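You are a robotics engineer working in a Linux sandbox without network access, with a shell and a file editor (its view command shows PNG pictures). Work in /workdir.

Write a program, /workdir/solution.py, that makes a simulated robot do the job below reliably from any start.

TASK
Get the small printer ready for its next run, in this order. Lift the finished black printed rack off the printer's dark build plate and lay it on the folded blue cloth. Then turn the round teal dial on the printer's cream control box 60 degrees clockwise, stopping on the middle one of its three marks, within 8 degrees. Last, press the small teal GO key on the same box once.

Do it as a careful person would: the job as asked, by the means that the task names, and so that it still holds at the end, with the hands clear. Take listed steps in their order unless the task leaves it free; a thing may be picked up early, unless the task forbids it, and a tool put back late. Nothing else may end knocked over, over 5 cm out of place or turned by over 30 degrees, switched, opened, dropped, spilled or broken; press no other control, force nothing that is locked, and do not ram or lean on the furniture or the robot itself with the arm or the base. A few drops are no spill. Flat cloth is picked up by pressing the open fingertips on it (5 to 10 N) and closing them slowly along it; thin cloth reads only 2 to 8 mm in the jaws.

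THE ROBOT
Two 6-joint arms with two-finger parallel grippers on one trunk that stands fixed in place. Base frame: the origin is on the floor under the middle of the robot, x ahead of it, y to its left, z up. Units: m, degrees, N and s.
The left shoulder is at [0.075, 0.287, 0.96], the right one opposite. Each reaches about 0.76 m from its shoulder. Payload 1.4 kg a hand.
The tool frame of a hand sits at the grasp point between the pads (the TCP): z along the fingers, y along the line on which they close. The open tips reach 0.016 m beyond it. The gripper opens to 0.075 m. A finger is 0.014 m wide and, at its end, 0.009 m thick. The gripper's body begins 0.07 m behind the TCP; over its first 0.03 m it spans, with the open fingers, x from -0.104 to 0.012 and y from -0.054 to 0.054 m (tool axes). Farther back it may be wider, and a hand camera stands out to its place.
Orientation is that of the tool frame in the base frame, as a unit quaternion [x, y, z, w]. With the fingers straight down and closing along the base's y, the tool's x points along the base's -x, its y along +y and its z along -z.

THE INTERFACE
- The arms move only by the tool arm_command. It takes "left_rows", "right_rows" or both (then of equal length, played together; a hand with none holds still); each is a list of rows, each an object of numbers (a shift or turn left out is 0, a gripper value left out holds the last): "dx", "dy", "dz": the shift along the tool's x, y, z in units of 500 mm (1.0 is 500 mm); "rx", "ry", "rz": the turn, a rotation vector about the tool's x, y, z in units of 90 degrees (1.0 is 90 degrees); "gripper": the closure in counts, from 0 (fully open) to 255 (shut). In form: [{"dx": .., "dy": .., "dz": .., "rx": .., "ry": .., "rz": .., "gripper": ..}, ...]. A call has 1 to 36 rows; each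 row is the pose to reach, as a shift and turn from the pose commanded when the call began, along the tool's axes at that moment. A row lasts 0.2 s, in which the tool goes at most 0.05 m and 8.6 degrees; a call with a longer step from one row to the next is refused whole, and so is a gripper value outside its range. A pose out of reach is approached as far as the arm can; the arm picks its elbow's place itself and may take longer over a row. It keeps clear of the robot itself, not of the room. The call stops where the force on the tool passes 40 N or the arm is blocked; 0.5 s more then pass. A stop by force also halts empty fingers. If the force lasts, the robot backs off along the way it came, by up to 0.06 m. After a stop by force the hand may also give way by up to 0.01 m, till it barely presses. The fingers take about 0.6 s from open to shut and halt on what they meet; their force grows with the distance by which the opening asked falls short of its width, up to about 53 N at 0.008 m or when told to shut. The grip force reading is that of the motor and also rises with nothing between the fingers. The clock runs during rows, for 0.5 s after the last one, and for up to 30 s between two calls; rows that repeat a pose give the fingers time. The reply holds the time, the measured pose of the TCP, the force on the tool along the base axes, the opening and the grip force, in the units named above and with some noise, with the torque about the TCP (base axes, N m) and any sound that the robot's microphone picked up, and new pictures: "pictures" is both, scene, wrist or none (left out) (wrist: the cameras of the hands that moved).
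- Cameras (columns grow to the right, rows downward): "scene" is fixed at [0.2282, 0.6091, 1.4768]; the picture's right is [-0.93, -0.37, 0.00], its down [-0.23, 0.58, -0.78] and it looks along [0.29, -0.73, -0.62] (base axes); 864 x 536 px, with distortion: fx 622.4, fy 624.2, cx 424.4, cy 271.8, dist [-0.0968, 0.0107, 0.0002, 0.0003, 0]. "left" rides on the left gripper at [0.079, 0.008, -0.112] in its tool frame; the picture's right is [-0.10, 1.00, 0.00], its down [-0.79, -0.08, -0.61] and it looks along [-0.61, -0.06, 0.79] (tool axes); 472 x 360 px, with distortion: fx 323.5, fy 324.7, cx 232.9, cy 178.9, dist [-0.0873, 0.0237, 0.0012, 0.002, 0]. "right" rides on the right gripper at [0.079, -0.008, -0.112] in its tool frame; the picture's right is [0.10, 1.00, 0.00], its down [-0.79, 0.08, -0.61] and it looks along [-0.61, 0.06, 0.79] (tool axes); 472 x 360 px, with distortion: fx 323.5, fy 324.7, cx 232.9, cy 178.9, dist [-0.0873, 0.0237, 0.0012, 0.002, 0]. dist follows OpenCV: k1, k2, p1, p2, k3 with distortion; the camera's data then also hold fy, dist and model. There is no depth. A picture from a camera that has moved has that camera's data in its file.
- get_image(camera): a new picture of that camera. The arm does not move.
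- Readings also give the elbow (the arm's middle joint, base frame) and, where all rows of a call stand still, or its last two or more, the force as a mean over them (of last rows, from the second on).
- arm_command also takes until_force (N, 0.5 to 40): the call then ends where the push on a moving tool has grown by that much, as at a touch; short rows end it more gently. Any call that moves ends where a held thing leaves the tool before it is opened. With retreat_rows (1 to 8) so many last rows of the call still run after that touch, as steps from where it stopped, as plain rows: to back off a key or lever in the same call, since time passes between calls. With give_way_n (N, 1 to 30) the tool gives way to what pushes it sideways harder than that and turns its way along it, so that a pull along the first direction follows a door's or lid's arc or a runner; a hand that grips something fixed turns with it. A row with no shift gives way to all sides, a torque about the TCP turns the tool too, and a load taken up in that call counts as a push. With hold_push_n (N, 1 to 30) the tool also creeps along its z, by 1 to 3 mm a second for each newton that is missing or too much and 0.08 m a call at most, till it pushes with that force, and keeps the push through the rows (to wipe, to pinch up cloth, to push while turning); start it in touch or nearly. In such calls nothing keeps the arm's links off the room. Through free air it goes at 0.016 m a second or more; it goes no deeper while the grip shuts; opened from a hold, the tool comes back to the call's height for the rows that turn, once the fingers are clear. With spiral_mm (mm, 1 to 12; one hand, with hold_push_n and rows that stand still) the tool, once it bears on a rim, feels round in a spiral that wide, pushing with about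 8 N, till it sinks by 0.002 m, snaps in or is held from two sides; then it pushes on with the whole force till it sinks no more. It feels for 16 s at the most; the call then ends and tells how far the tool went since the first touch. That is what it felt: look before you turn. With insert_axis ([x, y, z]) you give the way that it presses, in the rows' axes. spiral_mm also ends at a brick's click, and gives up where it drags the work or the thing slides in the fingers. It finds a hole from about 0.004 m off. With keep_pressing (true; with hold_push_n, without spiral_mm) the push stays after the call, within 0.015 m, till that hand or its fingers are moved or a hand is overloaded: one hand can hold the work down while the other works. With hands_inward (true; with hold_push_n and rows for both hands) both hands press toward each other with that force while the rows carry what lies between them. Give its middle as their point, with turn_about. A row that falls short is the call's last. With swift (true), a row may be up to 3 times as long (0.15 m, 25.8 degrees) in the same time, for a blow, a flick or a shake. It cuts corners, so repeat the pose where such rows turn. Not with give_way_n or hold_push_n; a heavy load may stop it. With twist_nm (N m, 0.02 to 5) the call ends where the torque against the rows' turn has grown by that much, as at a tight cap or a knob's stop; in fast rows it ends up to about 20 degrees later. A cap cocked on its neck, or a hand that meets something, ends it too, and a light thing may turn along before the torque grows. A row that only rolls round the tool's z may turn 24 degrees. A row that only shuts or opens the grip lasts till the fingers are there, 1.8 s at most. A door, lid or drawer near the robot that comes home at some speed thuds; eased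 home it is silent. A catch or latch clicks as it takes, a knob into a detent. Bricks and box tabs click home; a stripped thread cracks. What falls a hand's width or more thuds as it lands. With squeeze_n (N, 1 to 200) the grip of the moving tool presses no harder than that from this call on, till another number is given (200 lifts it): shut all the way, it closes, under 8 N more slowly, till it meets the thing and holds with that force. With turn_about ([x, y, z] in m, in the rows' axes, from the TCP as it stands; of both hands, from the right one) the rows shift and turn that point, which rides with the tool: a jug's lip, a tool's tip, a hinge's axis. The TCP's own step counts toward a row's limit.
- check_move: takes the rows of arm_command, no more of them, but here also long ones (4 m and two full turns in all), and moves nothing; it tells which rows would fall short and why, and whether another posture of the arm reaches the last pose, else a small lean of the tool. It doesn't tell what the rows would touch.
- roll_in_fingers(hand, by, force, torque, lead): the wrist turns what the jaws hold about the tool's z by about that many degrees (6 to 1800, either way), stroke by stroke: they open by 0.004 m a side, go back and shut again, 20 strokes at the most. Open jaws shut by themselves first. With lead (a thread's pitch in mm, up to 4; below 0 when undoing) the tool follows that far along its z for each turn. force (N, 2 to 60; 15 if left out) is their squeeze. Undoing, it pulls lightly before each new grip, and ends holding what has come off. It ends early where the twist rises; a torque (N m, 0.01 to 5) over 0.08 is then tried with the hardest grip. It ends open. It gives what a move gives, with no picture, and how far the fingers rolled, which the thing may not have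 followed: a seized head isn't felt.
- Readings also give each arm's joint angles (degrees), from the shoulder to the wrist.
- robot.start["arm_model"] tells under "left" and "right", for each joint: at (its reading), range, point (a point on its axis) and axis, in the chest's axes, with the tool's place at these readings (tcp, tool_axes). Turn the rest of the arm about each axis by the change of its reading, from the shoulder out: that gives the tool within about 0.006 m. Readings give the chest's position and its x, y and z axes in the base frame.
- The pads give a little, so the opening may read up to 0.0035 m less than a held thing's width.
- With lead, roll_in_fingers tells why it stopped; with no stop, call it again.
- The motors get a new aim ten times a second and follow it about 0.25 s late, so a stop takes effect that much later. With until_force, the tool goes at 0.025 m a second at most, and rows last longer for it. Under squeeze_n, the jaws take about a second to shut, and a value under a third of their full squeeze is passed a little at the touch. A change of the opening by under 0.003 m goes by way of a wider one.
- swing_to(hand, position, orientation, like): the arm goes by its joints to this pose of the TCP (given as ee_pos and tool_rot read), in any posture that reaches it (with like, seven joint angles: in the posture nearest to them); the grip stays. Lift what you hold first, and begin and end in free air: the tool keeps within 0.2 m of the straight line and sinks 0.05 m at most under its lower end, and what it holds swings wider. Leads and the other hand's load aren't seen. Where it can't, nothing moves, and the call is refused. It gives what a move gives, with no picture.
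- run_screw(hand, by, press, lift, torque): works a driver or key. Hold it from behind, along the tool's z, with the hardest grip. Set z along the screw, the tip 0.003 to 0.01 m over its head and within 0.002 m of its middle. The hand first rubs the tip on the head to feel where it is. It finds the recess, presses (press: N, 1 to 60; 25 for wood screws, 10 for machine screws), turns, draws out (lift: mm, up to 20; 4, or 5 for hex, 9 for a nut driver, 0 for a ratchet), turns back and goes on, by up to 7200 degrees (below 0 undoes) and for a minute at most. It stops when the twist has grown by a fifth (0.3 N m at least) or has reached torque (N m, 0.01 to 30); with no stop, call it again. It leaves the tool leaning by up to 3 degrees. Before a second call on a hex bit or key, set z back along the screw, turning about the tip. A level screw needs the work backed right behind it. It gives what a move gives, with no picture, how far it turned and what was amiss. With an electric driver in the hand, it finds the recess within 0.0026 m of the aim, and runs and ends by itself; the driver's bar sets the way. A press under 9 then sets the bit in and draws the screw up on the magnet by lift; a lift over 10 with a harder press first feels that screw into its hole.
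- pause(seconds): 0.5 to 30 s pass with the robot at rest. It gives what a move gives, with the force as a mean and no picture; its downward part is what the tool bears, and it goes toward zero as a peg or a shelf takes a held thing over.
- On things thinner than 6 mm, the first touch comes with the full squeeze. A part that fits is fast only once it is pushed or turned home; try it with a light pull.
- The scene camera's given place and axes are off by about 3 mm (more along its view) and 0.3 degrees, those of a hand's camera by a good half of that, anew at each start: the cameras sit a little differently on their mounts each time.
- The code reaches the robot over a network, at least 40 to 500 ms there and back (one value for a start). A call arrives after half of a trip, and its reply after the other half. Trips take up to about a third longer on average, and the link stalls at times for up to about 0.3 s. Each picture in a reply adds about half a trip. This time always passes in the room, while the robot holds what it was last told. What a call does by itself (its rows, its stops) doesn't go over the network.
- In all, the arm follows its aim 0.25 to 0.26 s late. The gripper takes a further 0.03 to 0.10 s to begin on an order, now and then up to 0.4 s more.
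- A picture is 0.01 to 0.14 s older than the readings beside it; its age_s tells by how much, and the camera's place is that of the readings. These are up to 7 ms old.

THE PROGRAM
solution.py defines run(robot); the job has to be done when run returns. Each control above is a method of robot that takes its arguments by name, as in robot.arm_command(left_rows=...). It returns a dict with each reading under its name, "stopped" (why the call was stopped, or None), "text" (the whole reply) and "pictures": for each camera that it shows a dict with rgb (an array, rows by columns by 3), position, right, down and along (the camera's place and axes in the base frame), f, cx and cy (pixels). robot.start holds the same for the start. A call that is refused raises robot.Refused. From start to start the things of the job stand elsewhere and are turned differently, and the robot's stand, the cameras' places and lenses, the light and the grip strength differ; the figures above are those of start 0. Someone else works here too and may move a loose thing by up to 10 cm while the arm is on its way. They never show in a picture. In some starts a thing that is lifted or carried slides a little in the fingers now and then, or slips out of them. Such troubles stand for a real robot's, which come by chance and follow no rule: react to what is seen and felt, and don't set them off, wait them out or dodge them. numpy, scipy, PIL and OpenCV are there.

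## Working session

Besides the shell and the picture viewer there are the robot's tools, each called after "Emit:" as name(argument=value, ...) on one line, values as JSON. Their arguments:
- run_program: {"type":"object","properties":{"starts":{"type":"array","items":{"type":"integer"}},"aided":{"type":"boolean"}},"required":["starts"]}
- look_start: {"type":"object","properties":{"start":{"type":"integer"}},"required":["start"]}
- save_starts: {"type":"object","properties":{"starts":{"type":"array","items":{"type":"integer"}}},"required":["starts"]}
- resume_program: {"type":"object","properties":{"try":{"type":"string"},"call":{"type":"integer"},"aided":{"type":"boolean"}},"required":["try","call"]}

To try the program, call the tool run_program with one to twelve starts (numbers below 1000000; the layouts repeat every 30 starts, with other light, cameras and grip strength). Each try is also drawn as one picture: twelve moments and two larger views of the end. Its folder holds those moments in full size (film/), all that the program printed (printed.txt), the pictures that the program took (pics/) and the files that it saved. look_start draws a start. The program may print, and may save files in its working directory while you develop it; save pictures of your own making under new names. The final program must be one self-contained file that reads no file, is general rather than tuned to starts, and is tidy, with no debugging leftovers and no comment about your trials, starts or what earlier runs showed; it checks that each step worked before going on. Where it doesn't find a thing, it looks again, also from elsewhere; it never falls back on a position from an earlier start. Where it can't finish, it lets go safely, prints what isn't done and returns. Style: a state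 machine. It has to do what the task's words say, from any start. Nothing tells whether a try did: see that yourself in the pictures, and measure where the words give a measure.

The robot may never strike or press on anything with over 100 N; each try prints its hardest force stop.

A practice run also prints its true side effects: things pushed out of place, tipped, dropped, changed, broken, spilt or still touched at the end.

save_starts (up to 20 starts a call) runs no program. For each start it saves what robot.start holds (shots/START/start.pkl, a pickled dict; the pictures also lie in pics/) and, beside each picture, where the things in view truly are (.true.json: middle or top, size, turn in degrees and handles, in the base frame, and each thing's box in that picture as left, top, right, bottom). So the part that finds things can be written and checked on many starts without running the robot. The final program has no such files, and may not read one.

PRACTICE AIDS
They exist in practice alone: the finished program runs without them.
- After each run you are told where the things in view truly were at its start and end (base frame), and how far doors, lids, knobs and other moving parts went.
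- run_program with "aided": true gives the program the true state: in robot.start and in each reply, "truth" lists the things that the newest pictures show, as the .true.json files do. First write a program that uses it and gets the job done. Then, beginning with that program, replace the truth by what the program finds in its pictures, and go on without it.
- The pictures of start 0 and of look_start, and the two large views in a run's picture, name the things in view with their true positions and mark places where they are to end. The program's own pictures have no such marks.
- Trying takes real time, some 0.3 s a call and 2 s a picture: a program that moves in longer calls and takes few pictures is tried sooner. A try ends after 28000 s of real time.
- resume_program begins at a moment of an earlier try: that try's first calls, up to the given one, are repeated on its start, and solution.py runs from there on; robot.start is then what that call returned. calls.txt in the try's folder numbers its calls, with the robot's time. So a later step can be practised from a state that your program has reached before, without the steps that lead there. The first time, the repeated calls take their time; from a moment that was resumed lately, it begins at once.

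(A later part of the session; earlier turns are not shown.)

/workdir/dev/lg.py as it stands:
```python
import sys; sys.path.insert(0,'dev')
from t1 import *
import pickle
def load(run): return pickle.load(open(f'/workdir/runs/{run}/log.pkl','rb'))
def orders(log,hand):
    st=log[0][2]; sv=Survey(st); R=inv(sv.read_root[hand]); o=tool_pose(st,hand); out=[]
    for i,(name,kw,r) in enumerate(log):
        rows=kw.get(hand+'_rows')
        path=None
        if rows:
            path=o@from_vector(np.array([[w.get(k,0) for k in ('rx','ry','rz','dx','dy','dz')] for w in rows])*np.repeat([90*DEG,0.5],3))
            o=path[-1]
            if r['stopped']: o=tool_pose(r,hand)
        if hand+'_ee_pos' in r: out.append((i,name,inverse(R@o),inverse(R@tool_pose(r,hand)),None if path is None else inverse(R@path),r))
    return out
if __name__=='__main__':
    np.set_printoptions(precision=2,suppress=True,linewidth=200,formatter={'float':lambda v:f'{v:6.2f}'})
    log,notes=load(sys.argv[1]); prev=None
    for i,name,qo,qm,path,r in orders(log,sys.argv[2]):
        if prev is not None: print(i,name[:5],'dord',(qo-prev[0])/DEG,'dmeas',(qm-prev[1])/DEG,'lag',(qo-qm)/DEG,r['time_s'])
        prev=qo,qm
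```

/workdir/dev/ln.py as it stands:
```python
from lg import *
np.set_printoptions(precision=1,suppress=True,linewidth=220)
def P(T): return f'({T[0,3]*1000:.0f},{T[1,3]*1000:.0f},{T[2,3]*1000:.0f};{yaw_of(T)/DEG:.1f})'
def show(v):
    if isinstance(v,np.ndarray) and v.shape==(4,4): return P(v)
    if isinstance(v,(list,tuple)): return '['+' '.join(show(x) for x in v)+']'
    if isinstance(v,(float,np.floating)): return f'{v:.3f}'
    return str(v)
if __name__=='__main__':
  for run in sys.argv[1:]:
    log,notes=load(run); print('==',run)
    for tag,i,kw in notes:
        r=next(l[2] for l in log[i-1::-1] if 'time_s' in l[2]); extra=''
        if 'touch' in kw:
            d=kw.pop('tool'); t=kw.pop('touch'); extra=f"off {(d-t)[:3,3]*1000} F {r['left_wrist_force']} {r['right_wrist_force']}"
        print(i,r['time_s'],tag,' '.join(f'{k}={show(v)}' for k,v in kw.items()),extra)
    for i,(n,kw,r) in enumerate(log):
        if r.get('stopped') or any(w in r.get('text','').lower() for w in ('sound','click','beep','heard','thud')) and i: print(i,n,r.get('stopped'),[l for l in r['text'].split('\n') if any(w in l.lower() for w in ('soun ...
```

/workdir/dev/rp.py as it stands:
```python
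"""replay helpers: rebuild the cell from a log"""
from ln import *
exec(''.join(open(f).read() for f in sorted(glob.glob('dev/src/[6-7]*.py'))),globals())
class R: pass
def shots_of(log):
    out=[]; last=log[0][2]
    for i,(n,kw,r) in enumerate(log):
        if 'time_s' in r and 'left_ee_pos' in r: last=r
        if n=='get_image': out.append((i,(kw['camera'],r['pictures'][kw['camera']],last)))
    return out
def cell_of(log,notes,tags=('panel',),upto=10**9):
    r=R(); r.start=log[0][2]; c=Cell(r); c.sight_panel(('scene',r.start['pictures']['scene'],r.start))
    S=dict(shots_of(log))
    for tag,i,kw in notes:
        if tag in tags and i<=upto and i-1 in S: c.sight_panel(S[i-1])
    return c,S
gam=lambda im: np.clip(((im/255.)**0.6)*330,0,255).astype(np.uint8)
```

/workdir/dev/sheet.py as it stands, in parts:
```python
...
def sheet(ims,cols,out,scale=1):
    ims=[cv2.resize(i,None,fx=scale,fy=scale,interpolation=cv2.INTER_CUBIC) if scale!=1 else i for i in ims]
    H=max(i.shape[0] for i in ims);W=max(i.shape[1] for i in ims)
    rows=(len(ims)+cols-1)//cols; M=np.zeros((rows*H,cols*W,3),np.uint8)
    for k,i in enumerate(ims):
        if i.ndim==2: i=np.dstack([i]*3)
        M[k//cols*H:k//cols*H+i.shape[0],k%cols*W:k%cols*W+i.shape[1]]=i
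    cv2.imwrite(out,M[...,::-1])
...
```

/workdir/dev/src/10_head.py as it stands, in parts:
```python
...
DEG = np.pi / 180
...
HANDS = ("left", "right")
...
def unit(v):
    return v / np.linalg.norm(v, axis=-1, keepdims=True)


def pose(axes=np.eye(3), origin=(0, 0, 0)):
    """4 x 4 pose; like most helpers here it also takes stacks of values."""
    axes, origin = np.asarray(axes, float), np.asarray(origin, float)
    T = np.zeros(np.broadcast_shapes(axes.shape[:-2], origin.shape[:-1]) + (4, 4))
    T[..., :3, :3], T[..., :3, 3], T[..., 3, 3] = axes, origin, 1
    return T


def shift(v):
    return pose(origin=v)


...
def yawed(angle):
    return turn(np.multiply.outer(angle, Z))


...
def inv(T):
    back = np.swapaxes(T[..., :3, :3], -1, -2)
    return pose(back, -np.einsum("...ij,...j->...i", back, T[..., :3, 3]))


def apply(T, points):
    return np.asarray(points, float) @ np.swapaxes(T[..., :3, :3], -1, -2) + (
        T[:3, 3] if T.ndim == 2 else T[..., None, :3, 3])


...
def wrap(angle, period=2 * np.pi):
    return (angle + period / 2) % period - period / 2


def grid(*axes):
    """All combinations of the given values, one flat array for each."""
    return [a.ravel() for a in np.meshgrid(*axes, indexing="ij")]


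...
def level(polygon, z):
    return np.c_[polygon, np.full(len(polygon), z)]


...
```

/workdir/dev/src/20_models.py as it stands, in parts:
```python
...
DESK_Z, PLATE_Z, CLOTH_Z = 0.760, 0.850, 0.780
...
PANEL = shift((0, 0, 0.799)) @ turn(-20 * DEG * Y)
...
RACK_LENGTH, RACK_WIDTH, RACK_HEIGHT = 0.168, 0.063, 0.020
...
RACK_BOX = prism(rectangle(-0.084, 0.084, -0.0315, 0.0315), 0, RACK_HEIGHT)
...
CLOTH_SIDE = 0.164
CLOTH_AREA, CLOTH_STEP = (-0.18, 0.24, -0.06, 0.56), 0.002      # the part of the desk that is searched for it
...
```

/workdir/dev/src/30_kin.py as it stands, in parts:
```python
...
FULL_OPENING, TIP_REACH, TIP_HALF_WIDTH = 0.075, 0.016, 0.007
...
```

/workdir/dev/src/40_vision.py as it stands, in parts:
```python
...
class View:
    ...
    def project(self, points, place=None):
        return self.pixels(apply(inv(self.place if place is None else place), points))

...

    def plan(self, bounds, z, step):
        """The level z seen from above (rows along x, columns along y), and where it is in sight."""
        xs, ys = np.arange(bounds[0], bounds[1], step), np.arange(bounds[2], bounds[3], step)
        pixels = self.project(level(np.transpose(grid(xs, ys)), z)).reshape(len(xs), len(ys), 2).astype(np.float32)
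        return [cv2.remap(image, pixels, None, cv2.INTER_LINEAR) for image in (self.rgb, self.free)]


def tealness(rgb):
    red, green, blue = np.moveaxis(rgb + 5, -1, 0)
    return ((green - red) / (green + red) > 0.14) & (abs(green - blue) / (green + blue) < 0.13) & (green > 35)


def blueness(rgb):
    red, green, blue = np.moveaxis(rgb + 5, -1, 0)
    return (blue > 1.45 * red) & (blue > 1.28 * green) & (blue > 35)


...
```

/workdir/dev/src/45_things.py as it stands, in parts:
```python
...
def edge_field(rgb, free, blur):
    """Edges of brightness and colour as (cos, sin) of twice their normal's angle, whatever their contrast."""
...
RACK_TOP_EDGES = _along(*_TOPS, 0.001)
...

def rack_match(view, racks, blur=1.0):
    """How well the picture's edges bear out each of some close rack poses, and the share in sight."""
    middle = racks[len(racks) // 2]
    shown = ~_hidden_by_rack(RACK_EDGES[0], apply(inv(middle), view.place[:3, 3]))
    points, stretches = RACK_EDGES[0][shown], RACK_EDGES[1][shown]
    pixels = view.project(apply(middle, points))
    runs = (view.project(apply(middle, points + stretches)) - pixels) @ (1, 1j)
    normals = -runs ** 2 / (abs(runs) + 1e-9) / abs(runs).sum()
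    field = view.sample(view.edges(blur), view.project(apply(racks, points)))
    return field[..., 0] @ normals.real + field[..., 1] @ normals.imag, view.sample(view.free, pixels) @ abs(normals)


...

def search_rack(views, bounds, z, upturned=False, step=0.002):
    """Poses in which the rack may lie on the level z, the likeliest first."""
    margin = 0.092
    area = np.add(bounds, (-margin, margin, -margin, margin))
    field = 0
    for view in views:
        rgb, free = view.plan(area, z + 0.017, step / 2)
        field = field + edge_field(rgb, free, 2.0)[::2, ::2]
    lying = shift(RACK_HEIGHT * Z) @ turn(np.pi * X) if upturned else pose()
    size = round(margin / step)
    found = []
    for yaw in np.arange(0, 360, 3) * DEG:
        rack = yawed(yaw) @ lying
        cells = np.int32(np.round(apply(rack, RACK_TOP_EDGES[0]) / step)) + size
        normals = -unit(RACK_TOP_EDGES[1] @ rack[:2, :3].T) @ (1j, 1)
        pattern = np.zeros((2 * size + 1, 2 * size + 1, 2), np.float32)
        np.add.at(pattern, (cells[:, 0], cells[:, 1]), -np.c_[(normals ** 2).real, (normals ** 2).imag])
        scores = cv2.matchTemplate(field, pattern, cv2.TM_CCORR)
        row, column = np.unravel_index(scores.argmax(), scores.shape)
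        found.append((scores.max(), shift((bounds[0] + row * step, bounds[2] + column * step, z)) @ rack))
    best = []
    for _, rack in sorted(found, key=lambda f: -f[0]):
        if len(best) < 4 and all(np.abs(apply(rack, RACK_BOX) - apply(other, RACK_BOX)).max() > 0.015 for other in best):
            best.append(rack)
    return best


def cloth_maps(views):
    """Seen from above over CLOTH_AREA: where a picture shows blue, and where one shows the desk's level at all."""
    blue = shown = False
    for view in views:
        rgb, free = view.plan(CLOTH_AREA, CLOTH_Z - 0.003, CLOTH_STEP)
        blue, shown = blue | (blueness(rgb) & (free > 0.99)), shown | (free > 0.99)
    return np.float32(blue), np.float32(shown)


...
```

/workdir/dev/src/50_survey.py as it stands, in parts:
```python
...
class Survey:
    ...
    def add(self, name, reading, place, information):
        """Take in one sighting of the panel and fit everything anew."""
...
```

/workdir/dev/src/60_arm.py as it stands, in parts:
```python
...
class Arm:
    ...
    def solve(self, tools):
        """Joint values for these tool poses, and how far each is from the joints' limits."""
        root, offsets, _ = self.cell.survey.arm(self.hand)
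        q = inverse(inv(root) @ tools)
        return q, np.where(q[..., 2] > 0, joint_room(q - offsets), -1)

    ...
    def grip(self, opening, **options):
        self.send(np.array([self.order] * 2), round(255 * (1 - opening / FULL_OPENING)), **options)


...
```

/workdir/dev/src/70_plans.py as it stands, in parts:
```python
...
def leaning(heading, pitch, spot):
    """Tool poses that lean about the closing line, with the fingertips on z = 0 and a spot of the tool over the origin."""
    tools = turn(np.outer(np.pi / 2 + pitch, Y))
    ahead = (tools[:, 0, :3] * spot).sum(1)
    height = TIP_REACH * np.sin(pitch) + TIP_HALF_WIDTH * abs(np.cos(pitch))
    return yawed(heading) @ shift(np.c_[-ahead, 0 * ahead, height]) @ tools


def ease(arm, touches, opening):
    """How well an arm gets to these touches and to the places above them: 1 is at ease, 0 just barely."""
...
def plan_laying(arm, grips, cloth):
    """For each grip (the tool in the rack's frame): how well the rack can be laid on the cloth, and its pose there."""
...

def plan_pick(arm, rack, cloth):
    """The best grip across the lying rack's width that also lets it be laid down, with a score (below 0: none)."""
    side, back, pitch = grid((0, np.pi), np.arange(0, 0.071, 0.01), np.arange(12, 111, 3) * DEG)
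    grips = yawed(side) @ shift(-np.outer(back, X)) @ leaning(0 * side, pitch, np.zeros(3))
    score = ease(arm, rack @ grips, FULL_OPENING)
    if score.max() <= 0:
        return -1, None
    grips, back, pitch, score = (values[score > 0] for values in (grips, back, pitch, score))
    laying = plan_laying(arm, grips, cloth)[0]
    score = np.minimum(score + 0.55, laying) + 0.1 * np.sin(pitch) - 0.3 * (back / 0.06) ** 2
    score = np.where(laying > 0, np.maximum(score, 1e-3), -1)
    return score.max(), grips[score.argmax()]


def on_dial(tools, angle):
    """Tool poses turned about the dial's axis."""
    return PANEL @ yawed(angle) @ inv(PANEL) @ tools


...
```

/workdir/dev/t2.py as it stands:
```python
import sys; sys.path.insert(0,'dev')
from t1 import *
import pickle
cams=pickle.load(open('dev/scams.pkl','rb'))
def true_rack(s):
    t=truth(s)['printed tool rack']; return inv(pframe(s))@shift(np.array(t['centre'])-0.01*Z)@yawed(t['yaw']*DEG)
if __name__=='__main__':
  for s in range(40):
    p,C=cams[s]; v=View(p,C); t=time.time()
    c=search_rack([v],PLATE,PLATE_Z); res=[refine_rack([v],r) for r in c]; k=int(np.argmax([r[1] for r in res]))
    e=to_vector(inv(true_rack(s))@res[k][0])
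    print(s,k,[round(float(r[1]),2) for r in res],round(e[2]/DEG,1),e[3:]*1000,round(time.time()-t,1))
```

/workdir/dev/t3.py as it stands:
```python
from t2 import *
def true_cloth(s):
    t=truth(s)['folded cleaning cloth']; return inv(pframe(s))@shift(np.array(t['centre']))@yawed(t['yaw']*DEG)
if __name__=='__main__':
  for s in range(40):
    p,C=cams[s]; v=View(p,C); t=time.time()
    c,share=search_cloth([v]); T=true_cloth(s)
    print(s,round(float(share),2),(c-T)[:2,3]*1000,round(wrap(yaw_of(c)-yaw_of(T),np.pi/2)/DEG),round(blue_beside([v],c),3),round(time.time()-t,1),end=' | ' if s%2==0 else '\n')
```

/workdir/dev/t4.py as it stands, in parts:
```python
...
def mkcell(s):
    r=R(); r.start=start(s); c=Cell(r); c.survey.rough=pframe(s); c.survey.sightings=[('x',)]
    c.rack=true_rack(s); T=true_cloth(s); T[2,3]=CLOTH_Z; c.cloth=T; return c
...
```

Emit:
run_program(starts=[2,3])

```text
start 2: the program ran to its end; ended at 168 s after 116 calls; force stops 0; side effects: none; picture: runs/011_start2/film.png
truly, at the start (base frame, m): printed tool rack middle [0.755, -0.134, 0.86], turned 45.0 degrees; folded cleaning cloth middle [0.384, 0.159, 0.77], turned 16.0 degrees; small printer dial middle [0.57, -0.053, 0.803], turned to 0.0 degrees (shut 0.0, open 120.0); go key middle [0.597, -0.094, 0.794], slid to -0.0 (shut 0.0, open 0.002); usb stick middle [0.403, 0.354, 0.764], turned -25.0 degrees; printed enclosure middle [0.385, 0.484, 0.771], turned -45.0 degrees; nozzle dish middle [0.463, 0.414, 0.767], turned 45.0 degrees; art brush middle [0.246, 0.501, 0.765], turned -43.0 degrees; brass nozzle middle [0.471, 0.421, 0.769], turned -45.0 degrees; marker pen middle [0.251, 0.534, 0.769], turned -48.0 degrees; crimson pla spool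 middle [0.59, 0.308, 0.81], turned -25.0 degrees; printed plaque middle [0.302, 0.564, 0.767], turned -45.0 degrees; dryer dial middle [0.404, 0.563, 0.784], turned to 0.0 degrees (shut 0.0, open 120.0); printed sensor case middle [0.509, 0.488, 0.768], turned -54.0 degrees; dryer start key middle [0.365, 0.612, 0.786], slid to -0.0 (shut 0.0, open 0.002); glue stick middle [0.534, 0.569, 0.808], turned -45.0 degrees
truly, at the end (base frame, m): printed tool rack middle [0.39, 0.157, 0.79], turned 45.0 degrees; folded cleaning cloth middle [0.384, 0.159, 0.77], turned 16.0 degrees; small printer dial middle [0.57, -0.053, 0.803], turned to 59.2 degrees (shut 0.0, open 120.0); go key middle [0.597, -0.094, 0.794], slid to -0.0 (shut 0.0, open 0.002); art brush middle [0.246, 0.501, 0.765], turned -43.0 degrees; marker pen middle [0.251, 0.534, 0.769], turned -48.0 degrees; printed plaque middle [0.302, 0.564, 0.767], turned -45.0 degrees; printed enclosure middle [0.385, 0.484, 0.771], turned -45.0 degrees; filler tin lid middle [0.165, 0.61, 0.762], turned -20.0 degrees; filler tin middle [0.233, 0.636, 0.771], turned -45.0 degrees; dryer start key middle [0.365, 0.612, 0.786], slid to -0.0 (shut 0.0, open 0.002); dryer dial middle [0.404, 0.563, 0.784], turned to 0.0 degrees (shut 0.0, open 120.0); bench scale tare button middle [0.109, 0.668, 0.779], slid to -0.0 (shut 0.0, open 0.002); usb stick middle [0.403, 0.354, 0.764], turned -25.0 degrees; nozzle dish middle [0.463, 0.414, 0.767], turned 45.0 degrees; brass nozzle middle [0.471, 0.421, 0.769], turned -45.0 degrees
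truly, parts that move: small printer dial turns from 0 (shut) to 120 (open) degrees: 0 at the start, 0 to 59.2 on the way, 59.2 at the end; go key slides from 0 (shut) to 2 (open) mm: -0 at the start, -0 to 2 on the way, -0 at the end; dryer dial turns from 0 (shut) to 120 (open) degrees: 0 at the start, 0 to 0 on the way, 0 at the end; dryer start key slides from 0 (shut) to 2 (open) mm: -0 at the start, -0 to -0 on the way, -0 at the end; bench scale tare button slides from 0 (shut) to 2 (open) mm: -0 at the start, -0 to -0 on the way, -0 at the end; small printer type key slides from 0 (shut) to 2 (open) mm: -0 at the start, -0 to -0 on the way, -0 at the end; small printer head slides from -15 (shut) to 210 (open) mm: 0 at the start, 0 to 0 on the way, 0 at the end; small printer bed slides from 0 (shut) to 170 (open) mm: 0 at the start, 0 to 0 on the way, 0 at the end
The printer is ready.

start 3: the program ran to its end; ended at 227 s after 125 calls; force stops 0; side effects: none; picture: runs/011_start3/film.png
truly, at the start (base frame, m): printed tool rack middle [0.684, -0.063, 0.86], turned 45.0 degrees; folded cleaning cloth middle [0.317, 0.23, 0.77], turned -46.0 degrees; small printer dial middle [0.499, 0.017, 0.803], turned to 0.0 degrees (shut 0.0, open 120.0); go key middle [0.527, -0.023, 0.794], slid to -0.0 (shut 0.0, open 0.002); small printer feed tube middle [0.62, 0.157, 1.117]; small printer type key middle [0.549, -0.004, 0.805], slid to -0.0 (shut 0.0, open 0.002); usb stick middle [0.332, 0.424, 0.764], turned -25.0 degrees; crimson pla spool middle [0.52, 0.378, 0.81], turned -25.0 degrees; nozzle dish middle [0.392, 0.484, 0.767], turned 45.0 degrees; small printer head cable middle [0.697, 0.137, 1.186]; small printer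 head middle [0.717, 0.073, 0.984], slid to 0.0 (shut -0.015, open 0.21)
truly, at the end (base frame, m): printed tool rack middle [0.333, 0.232, 0.79], turned 61.0 degrees; folded cleaning cloth middle [0.317, 0.23, 0.77], turned -46.0 degrees; small printer dial middle [0.499, 0.017, 0.803], turned to 59.8 degrees (shut 0.0, open 120.0); go key middle [0.527, -0.023, 0.794], slid to -0.0 (shut 0.0, open 0.002); usb stick middle [0.332, 0.424, 0.764], turned -25.0 degrees; art brush middle [0.175, 0.571, 0.765], turned -43.0 degrees; printed enclosure middle [0.315, 0.555, 0.771], turned -45.0 degrees; marker pen middle [0.18, 0.605, 0.769], turned -48.0 degrees; nozzle dish middle [0.392, 0.484, 0.767], turned 45.0 degrees; printed plaque middle [0.231, 0.634, 0.767], turned -45.0 degrees; dryer dial middle [0.334, 0.634, 0.784], turned to 0.0 degrees (shut 0.0, open 120.0); printed sensor case middle [0.438, 0.559, 0.768], turned -54.0 degrees; filler tin middle [0.163, 0.707, 0.771], turned -45.0 degrees; filler tin lid middle [0.094, 0.681, 0.762], turned -20.0 degrees; crimson pla spool middle [0.52, 0.378, 0.81], turned -25.0 degrees; glue stick middle [0.463, 0.64, 0.808], turned -45.0 degrees
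truly, parts that move: small printer dial turns from 0 (shut) to 120 (open) degrees: 0 at the start, 0 to 59.8 on the way, 59.8 at the end; go key slides from 0 (shut) to 2 (open) mm: -0 at the start, -0 to 2 on the way, -0 at the end; small printer type key slides from 0 (shut) to 2 (open) mm: -0 at the start, -0 to -0 on the way, -0 at the end; small printer head slides from -15 (shut) to 210 (open) mm: 0 at the start, 0 to 0 on the way, 0 at the end; dryer dial turns from 0 (shut) to 120 (open) degrees: 0 at the start, 0 to 0 on the way, 0 at the end; small printer bed slides from 0 (shut) to 170 (open) mm: 0 at the start, 0 to 0.1 on the way, 0.1 at the end; small printer beam slides from -80 (shut) to 80 (open) mm: 0 at the start, 0 to 0 on the way, 0 at the end; small printer power switch turns from -12 (shut) to 12 (open) degrees: 12 at the start, 12 to 12 on the way, 12 at the end
The printer is ready.
```

```bash
cd /workdir; python dev/ln.py $(ls runs | tail -2)
```

```text
== 011_start2
5 6.7 panel ok=True 
9 15.2 panel ok=True 
12 19.9 panel ok=True 
15 24.9 panel ok=True 
17 26.3 cloth cloth=(16,276,780;60.0) share=0.263 
20 30.4 cloth cloth=(18,280,780;60.0) share=0.921 
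22 32.2 racks fits=[[(72,-188,850;0.0) 0.908] [(70,-183,850;173.9) 0.239] [(-24,-191,850;90.0) 0.459] [(196,-187,850;-89.6) 0.287]] 
25 37.9 racks fits=[[(71,-189,850;-0.4) 0.819] [(72,-214,850;-179.6) 0.266] [(103,-152,850;178.8) 0.268] [(72,-189,850;-0.3) 0.817]] 
29 50.0 racks fits=[[(71,-189,850;-0.7) 0.709] [(71,-215,850;179.6) 0.285] [(70,-152,850;179.9) 0.305] [(185,-242,850;-90.7) 0.228]] 
35 62.4 hover rack=(71,-189,850;-0.7) grip=(-30,0,12;180.0) fits=[[(72,-187,850;-1.1) 0.773] [(82,-184,850;0.0) 0.502]] 
42 71.1 down height=0.005 
43 72.8 shut opening=0.062 off [ 2.5 -2.   5.1] F [0.7, 1.7, 0.5] [0.2, -0.2, 2.2]
50 83.9 overcloth beside=[0.021 0.064] opening=0.062 
55 90.3 down height=-0.002 
62 99.0 laid fit=[(20,276,780;-0.7) 0.799] rack=(18,280,780;0.0) cloth=[(12,272,780;60.0) 0.517] 
65 103.5 pointer angle=1.050 
72 115.3 down height=0.001 
73 116.5 shut opening=0.033 off [ 0.2 -1.3  1. ] F [0.3, 0.9, -0.5] [-3.8, -1.3, 3.2]
74 121.0 turned tool=(-7,-1,814;-152.7) 
80 128.2 pointer angle=0.013 
94 143.5 press  off [-1.5  0.4 15.4] F [0.6, 0.3, 0.2] [3.2, 0.7, 0.7]
95 144.3 press  off [-1.5  0.8 13.6] F [1.0, 0.1, -0.1] [-0.8, -0.7, 1.0]
96 145.1 press  off [-0.2  0.3 13.6] F [0.8, -0.1, 0.2] [1.3, 0.5, 0.8]
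97 145.9 press  off [-0.8  0.7 11.5] F [-0.1, 0.5, -0.4] [0.0, -0.1, 1.1]
98 146.8 press  off [-0.1 -0.4 10.6] F [1.2, 0.0, 0.4] [5.9, 2.3, 0.6]
99 147.5 press  off [ 0.4 -0.1  6.9] F [0.8, 0.1, -0.4] [-0.4, 0.4, 2.6]
100 148.3 press  off [-0.1  0.1  4.3] F [0.2, -0.1, 0.4] [-0.3, 0.1, 1.4]
101 149.1 press  off [-0.1  0.   1.5] F [0.3, -0.1, -0.2] [0.1, -0.4, 2.8]
102 149.9 press  off [-0.   0.1  1. ] F [1.3, 0.0, -0.6] [0.0, 0.7, 2.5]
103 150.7 press  off [0.2 0.3 0. ] F [0.5, -0.6, 0.9] [-2.9, -1.0, 3.4]
104 151.5 press  off [ 0.3  0.2 -0.3] F [0.1, 0.7, 0.8] [-0.5, -1.0, 4.1]
105 152.2 press  off [ 0.5  0.3 -0.5] F [0.7, 0.6, 0.1] [-1.0, -0.3, 5.6]
106 153.0 press  off [ 0.4  0.2 -0.7] F [0.8, -0.4, -0.1] [-0.5, -0.2, 7.6]
107 153.8 press  off [ 0.4  0.4 -0.9] F [0.1, 0.2, 0.0] [-0.3, 0.1, 7.9]
73 arm_command None ['heard: click']
102 arm_command None ['heard: click']
== 011_start3
5 7.5 panel ok=True 
8 15.9 panel ok=True 
11 21.8 panel ok=True 
14 28.3 panel ok=True 
16 30.7 cloth cloth=(22,268,780;0.0) share=0.809 
18 33.3 racks fits=[[(72,-187,850;0.4) 0.637] [(75,-215,850;-176.8) 0.236] [(196,-147,850;90.4) 0.359] [(107,-187,850;1.0) 0.544]] 
21 39.8 racks fits=[[(74,-188,850;0.0) 0.674] [(74,-217,850;-178.6) 0.199] [(73,-189,850;0.0) 0.673] [(45,-201,850;13.9) 0.179]] 
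25 53.4 racks fits=[[(73,-188,850;0.4) 0.664] [(73,-217,850;-178.6) 0.177] [(73,-189,850;0.0) 0.665] [(70,-153,850;-179.8) 0.288]] 
33 71.5 hover rack=(73,-189,850;0.0) grip=(-20,0,16;180.0) fits=[[(72,-188,850;1.1) 0.544] [(81,-188,850;0.8) 0.538]] 
42 86.2 down height=0.003 
43 88.3 shut opening=0.062 off [ 7.9 -2.2  2.1] F [1.7, 0.2, 0.7] [-0.8, 0.0, 2.9]
50 103.5 overcloth beside=[0.025 0.001] opening=0.062 
60 119.5 down height=0.003 
67 129.7 laid fit=[(33,269,780;15.7) 0.803] rack=(22,268,780;15.0) cloth=[(16,270,780;0.0) 0.647] 
70 135.4 pointer angle=1.047 
84 158.8 down height=0.003 
85 160.4 shut opening=0.032 off [3.1 1.2 1.4] F [0.6, 0.1, -0.9] [1.4, 1.2, 6.0]
86 165.3 turned tool=(-2,-3,815;142.7) 
92 174.6 pointer angle=0.000 
103 193.6 press  off [-1.  -0.1 17.2] F [0.8, 0.1, 1.2] [-1.4, -0.8, 0.6]
104 194.7 press  off [ 0.5 -0.1 16.9] F [0.9, 0.7, -0.2] [-0.5, -0.7, 1.4]
105 195.9 press  off [ 1.1 -0.3 14.5] F [0.8, 0.4, 0.2] [0.4, 0.9, 0.9]
106 197.0 press  off [ 1.8 -0.5 10.6] F [1.0, 1.7, 0.2] [-0.6, 0.8, 2.2]
107 198.1 press  off [ 2.1 -0.4  7.9] F [-0.4, -0.3, 0.4] [0.0, 0.2, 1.7]
108 199.2 press  off [ 1.7 -0.4  5. ] F [0.7, -1.0, 0.9] [0.7, -0.5, 1.6]
109 200.4 press  off [ 1.3 -1.3  1.5] F [0.2, -0.6, -0.4] [0.4, 0.8, 1.6]
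110 201.5 press  off [ 1.5 -1.2  0.5] F [-0.3, 0.4, 1.0] [-4.2, -3.1, 3.8]
111 202.7 press  off [ 2.2 -0.7 -0.6] F [0.5, -0.6, -0.1] [-0.6, -0.1, 4.1]
112 203.8 press  off [ 2.3  0.1 -0.9] F [0.9, -0.1, -0.4] [-3.3, -2.9, 4.9]
113 204.9 press  off [ 2.3 -0.4 -0.9] F [0.1, -0.5, -0.2] [-0.4, 0.5, 6.5]
114 206.0 press  off [ 2.3 -0.2 -1.3] F [-0.4, -0.4, 0.8] [-2.8, -2.2, 7.2]
115 207.1 press  off [ 2.1 -1.2 -1.5] F [1.1, -0.2, -0.1] [-6.8, -4.3, 8.1]
116 208.2 press  off [ 2.3 -0.4 -1.8] F [-0.4, -0.2, 0.6] [-2.9, -1.1, 9.3]
85 arm_command None ['heard: click']
110 arm_command None ['heard: click']
```

```bash
cd /workdir; cat > dev/v5.py <<'E'
from rp import *
log,notes=load('011_start2'); c,S=cell_of(log,notes,('panel','pointer'))
idx=[i for i,s in S.items() if s[0]=='right']; print(idx)
pick=[34,49,61]+idx[-3:]
ims=[gam(S[i][1]['rgb']) if k<2 else S[i][1]['rgb'] for k,i in enumerate(pick)]
sheet(ims,3,'dev/z.png'); print(log[102][2]['text']); print(log[102][2].keys())
E
python dev/v5.py
```

```text
[4, 8, 11, 14, 19, 24, 28, 34, 49, 59, 64, 79, 91, 108, 114]
time_s: 150.7
left_ee_pos: [0.2185, 0.4579, 1.0147]
left_tool_rot: [-0.379, 0.915, 0.055, 0.127]
left_wrist_force: [0.5, -0.6, 0.9]
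left_ft_torque: [0.0, 0.02, 0.02]
left_opening: 0.075
left_grasp_force: 0.1
left_joint angles: [-44.7, -15.0, 0.0, 109.0, 70.1, 90.3, 0.2]
left_elbow: [0.0261, 0.2663, 1.2149]
right_ee_pos: [0.5932, -0.099, 0.8064]
right_tool_rot: [0.86, -0.481, 0.038, -0.167]
right_wrist_force: [-2.9, -1.0, 3.4]
right_ft_torque: [-0.07, 0.1, 0.01]
right_opening: 0.0001
right_grasp_force: 44.0
right_joint angles: [22.5, 58.0, 0.0, 60.1, 43.9, 81.6, -97.7]
right_elbow: [0.2842, -0.2068, 1.0998]
right joints allow a turn about the tool's z of: [60.0, -20.0]
chest position: [-0.0001, 0.0001, 0.96]
chest axes: [[1.0, 0.0, 0.0001], [0.0, 1.0, 0.0], [-0.0001, 0.0, 1.0]]
heard: click
dict_keys(['stopped', 'text', 'time_s', 'left_ee_pos', 'left_tool_rot', 'left_wrist_force', 'left_ft_torque', 'left_opening', 'left_grasp_force', 'left_joint angles', 'left_elbow', 'right_ee_pos', 'right_tool_rot', 'right_wrist_force', 'right_ft_torque', 'right_opening', 'right_grasp_force', 'right_joint angles', 'right_elbow', "right joints allow a turn about the tool's z of", 'chest position', 'chest axes', 'heard', 'pictures'])
```

View /workdir/dev/z.png

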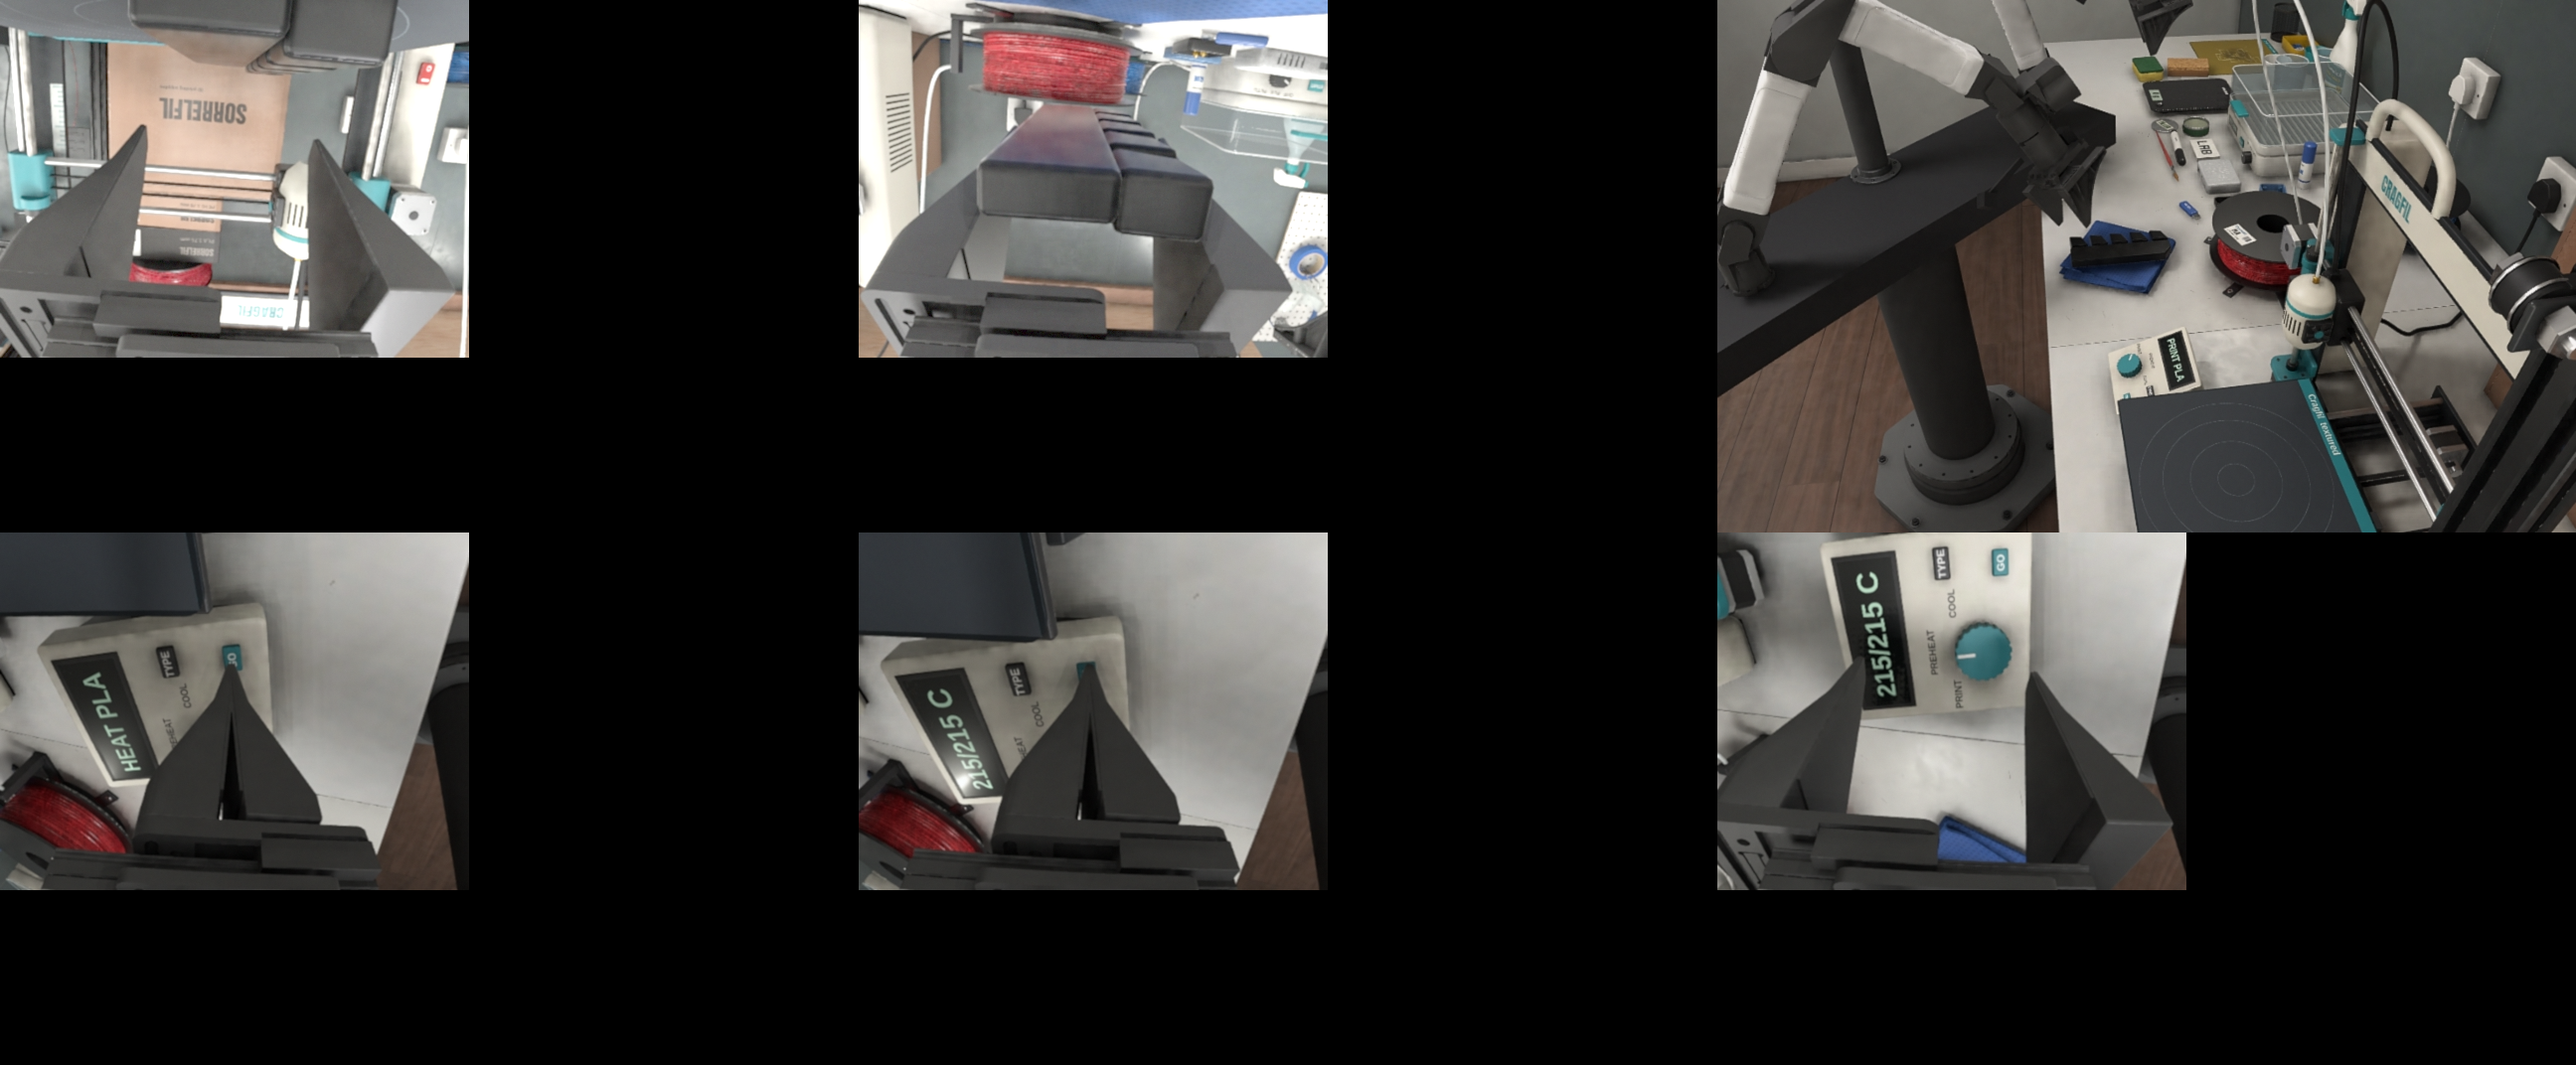

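```bash
cd /workdir; python - <<'E'
p='dev/src/40_vision.py'; s=open(p).read()
old=s[s.index("    def plan(self"):s.index("def tealness")]
new='''    def plan(self, surface, bounds, step):
        """A surface seen square on (rows along its x, columns along its y), and where it is well in sight."""
        xs, ys = np.arange(bounds[0], bounds[1], step), np.arange(bounds[2], bounds[3], step)
        points = apply(surface, level(np.transpose(grid(xs, ys)), 0)).reshape(len(xs), len(ys), 3)
        pixels = np.float32(self.project(points))
        rgb, free = (cv2.remap(image, pixels, None, cv2.INTER_LINEAR) for image in (self.rgb, self.free))
        return rgb, (free > 0.99) & (unit(self.place[:3, 3] - points) @ surface[:3, 2] > 0.25)


'''
s=s.replace(old,new)
s=s.rstrip('\n')+'''


def display_text(view):
    """The display's lettering as a pattern that can be compared with another, or None where it is hidden."""
    rgb, shown = view.plan(PANEL, (0.050, 0.074, -0.054, 0.030), 0.0005)
    letters = cv2.GaussianBlur(rgb[..., 1], (0, 0), 1.5) - cv2.GaussianBlur(rgb[..., 1], (0, 0), 5)
    return unit(letters.ravel()) if shown.all() and letters.std() > 4 else None


'''
open(p,'w').write(s)

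p='dev/src/45_things.py'; s=open(p).read()
old=s[s.index("def search_rack("):s.index("    lying = ")]
new='''def search_rack(views, surface, bounds, upturned=False, step=0.002):
    """Poses in which the rack may lie on a surface, the likeliest first."""
    margin = 0.092
    area = np.add(bounds, (-margin, margin, -margin, margin))
    field = sum(edge_field(*view.plan(surface @ shift(0.017 * Z), area, step / 2), 2.0)[::2, ::2] for view in views)
'''
s=s.replace(old,new).replace("shift((bounds[0] + row * step, bounds[2] + column * step, z)) @ rack","surface @ shift((bounds[0] + row * step, bounds[2] + column * step, 0)) @ rack")
old=s[s.index("def cloth_maps("):]
new='''def cloth_evidence(views):
    """Seen from above over CLOTH_AREA: 1 where a picture shows blue, a little below 0 where all show something else."""
    blue = shown = False
    for view in views:
        rgb, seen = view.plan(shift((CLOTH_Z - 0.006) * Z), CLOTH_AREA, CLOTH_STEP)
        blue, shown = blue | (blueness(rgb) & seen), shown | seen
    return np.float32(np.where(blue, 1, -0.2 * shown))


def cloth_match(evidence, cloth):
    """The mean evidence within a pose of the cloth: about the share of it that shows as blue."""
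    spots = apply(cloth, level(np.transpose(grid(*[np.linspace(-0.49, 0.49, 50) * CLOTH_SIDE] * 2)), 0))
    return map_coordinates(evidence, (spots[:, :2] - CLOTH_AREA[::2]).T / CLOTH_STEP, order=1).mean()


def search_cloth(evidence):
    """The likeliest pose of the cloth."""
    size = round(0.75 * CLOTH_SIDE / CLOTH_STEP)
    offsets = level(np.transpose(grid(*[np.arange(-size, size + 1) * CLOTH_STEP] * 2)), 0)
    found = []
    for yaw in np.arange(0, 90, 3) * DEG:
        square = np.float32(abs(apply(yawed(-yaw), offsets)).max(1) < CLOTH_SIDE / 2).reshape(2 * size + 1, -1)
        scores = cv2.filter2D(evidence, -1, square / square.sum(), borderType=cv2.BORDER_CONSTANT)
        cell = np.array(np.unravel_index(scores.argmax(), scores.shape))
        found.append((scores.max(), shift(np.r_[CLOTH_AREA[::2] + cell * CLOTH_STEP, CLOTH_Z]) @ yawed(yaw)))
    return max(found, key=lambda f: f[0])[1]


'''
s=s.replace(old,new)
s=s.replace("all(np.abs(apply(rack, RACK_BOX) - apply(other, RACK_BOX)).max() > 0.015 for other in best)","all(apart(rack, other) > 0.015 for other in best)")
s=s.replace('''def rack_match(''','''def apart(rack, other):
    """How far the rack's corners lie from where they are in another pose."""
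    return np.linalg.norm(apply(rack, RACK_BOX) - apply(other, RACK_BOX), axis=1).max()


def rack_match(''')
open(p,'w').write(s)

p='dev/src/70_plans.py'; s=open(p).read()
old=s[s.index("def plan_pick("):s.index("def on_dial(")]
new='''def rack_grips(skews):
    """Grips across the rack's width (the tool in the rack's frame), each with a merit.

    The arms reach the rack only with the hand leaning along it. A skewed grip takes it by one end
    and lets the closing fingers turn it straight.
    """
    side, skew, back, pitch = grid((0, np.pi), skews, np.arange(0, 0.081, 0.008), np.arange(15, 111, 3) * DEG)
    spots = yawed(side) @ shift(-np.outer(back, X)) @ yawed(skew)
    ahead, across, _ = np.moveaxis(apply(inv(spots), RACK_TOP_EDGES[0][::3]), -1, 0)
    tip = TIP_REACH * np.cos(pitch) + TIP_HALF_WIDTH * np.sin(pitch)
    heel = tip - 2 * TIP_HALF_WIDTH * np.sin(pitch) - RACK_HEIGHT / np.tan(np.minimum(pitch, 45 * DEG))

    def span(margin):
        inside = (ahead < tip[:, None] + margin) & (ahead > heel[:, None] - margin)
        return np.where(inside, across, 1).min(1), np.where(inside, across, -1).max(1)

    (low, high), (sure_low, sure_high) = span(0.004), span(-0.008)
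    fits = (high - low < FULL_OPENING - 0.006) & (sure_high - sure_low > RACK_WIDTH - 0.007)
    grips = spots @ shift(np.outer((low + high) / 2, Y)) @ leaning(0 * side, pitch, np.zeros(3))
    merit = 0.1 * np.sin(pitch) - 0.3 * (back / 0.06) ** 2 - 60 * np.maximum(high - low - RACK_WIDTH, 0) - abs(skew)
    return grips[fits], merit[fits]


def straightened(grip):
    """A grip as it is once the fingers have turned the rack straight and centred it."""
    skew = wrap(np.arctan2(-grip[0, 1], grip[1, 1]), np.pi)
    return pose(yawed(-skew)[:3, :3] @ grip[:3, :3], grip[:3, 3] * (1, 0, 1))


def plan_pick(arm, rack, cloth):
    """The best grip on the lying rack that also lets it be laid on the cloth, with a score (below 0: none)."""
    best = -1, None
    for skews in ([0], np.r_[-24:0:4, 4:25:4] * DEG):
        grips, merit = rack_grips(skews)
        score = ease(arm, rack @ grips, FULL_OPENING)
        tried = [k for k in np.argsort(-(score + merit)) if score[k] > 0][:150]
        if tried and best[0] < 1.6:
            laying = plan_laying(arm, np.array([straightened(grip) for grip in grips[tried]]), cloth)[0]
            total = np.where(laying > 0, np.minimum(score[tried], laying - 0.55) + merit[tried] + 1.3, -1)
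            best = max(best, (total.max(), grips[tried][total.argmax()]), key=lambda plan: plan[0])
    return best


'''
s=s.replace(old,new)
open(p,'w').write(s)
E
sed -i 's/search_rack(\[v\],PLATE,PLATE_Z)/search_rack([v],shift(PLATE_Z*Z),PLATE)/' dev/t2.py
cat > dev/t6.py <<'E'
from t4 import *
for s in (0,1,5,6,15,16,17,19,26,28):
    c=mkcell(s); out=f'{s:2d}'; t=time.time()
    for h in HANDS:
        a=c.arms[h]; sc,g=plan_pick(a,c.rack,c.cloth); out+=f' | {h[0]} {sc:5.2f}'
        if sc>0:
            l,rk=plan_laying(a,straightened(g)[None],c.cloth)
            out+=f' p{np.degrees(np.arcsin(-g[2,2])):3.0f} x{g[0,3]*1000:4.0f} y{g[1,3]*1000:3.0f} skew{wrap(np.arctan2(-g[0,1],g[1,1]),np.pi)/DEG:4.0f} bend{a.solve(c.rack@g)[0][2]/DEG:3.0f} ease{ease(a,(c.rack@g)[None],0.075)[0]:5.2f} lay{l[0]:5.2f}'
        else: out+=' '*51
    print(out,round(time.time()-t,1))
E
python dev/t6.py
```

```text
 0 | l -1.00                                                    | r  2.20 p 21 x -40 y -0 skew   0 bend 35 ease 1.00 lay 1.55 1.2
 1 | l -1.00                                                    | r  2.29 p 30 x -24 y -0 skew   0 bend 38 ease 1.00 lay 1.54 1.6
 5 | l  1.92 p 30 x -72 y -0 skew   0 bend 36 ease 1.00 lay 1.55 | r  1.32 p 27 x -79 y -3 skew  12 bend 35 ease 1.00 lay 1.55 0.8
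 6 | l  1.01 p 24 x  72 y  1 skew   8 bend 26 ease 0.33 lay 1.51 | r  1.59 p 27 x  72 y  2 skew  12 bend 37 ease 1.00 lay 1.55 1.2
15 | l -1.00                                                    | r  1.99 p 18 x -64 y -0 skew   0 bend 31 ease 1.00 lay 1.55 0.8
16 | l  1.35 p 27 x  64 y  0 skew   4 bend 28 ease 0.47 lay 1.16 | r  1.57 p 24 x  72 y  2 skew  12 bend 38 ease 0.98 lay 1.55 1.5
17 | l -1.00                                                    | r  1.89 p 30 x  56 y -0 skew   4 bend 40 ease 0.93 lay 1.55 2.4
19 | l  1.73 p 15 x  72 y -3 skew  -8 bend 30 ease 1.00 lay 1.52 | r  2.26 p 21 x  16 y -0 skew   0 bend115 ease 1.00 lay 1.50 1.4
26 | l  1.56 p 24 x  72 y -0 skew   0 bend 30 ease 0.77 lay 1.20 | r  2.36 p 39 x   8 y -0 skew   0 bend 39 ease 1.00 lay 1.55 2.4
28 | l -1.00                                                    | r  2.08 p 27 x -56 y -0 skew   0 bend 92 ease 1.00 lay 1.54 0.9
```

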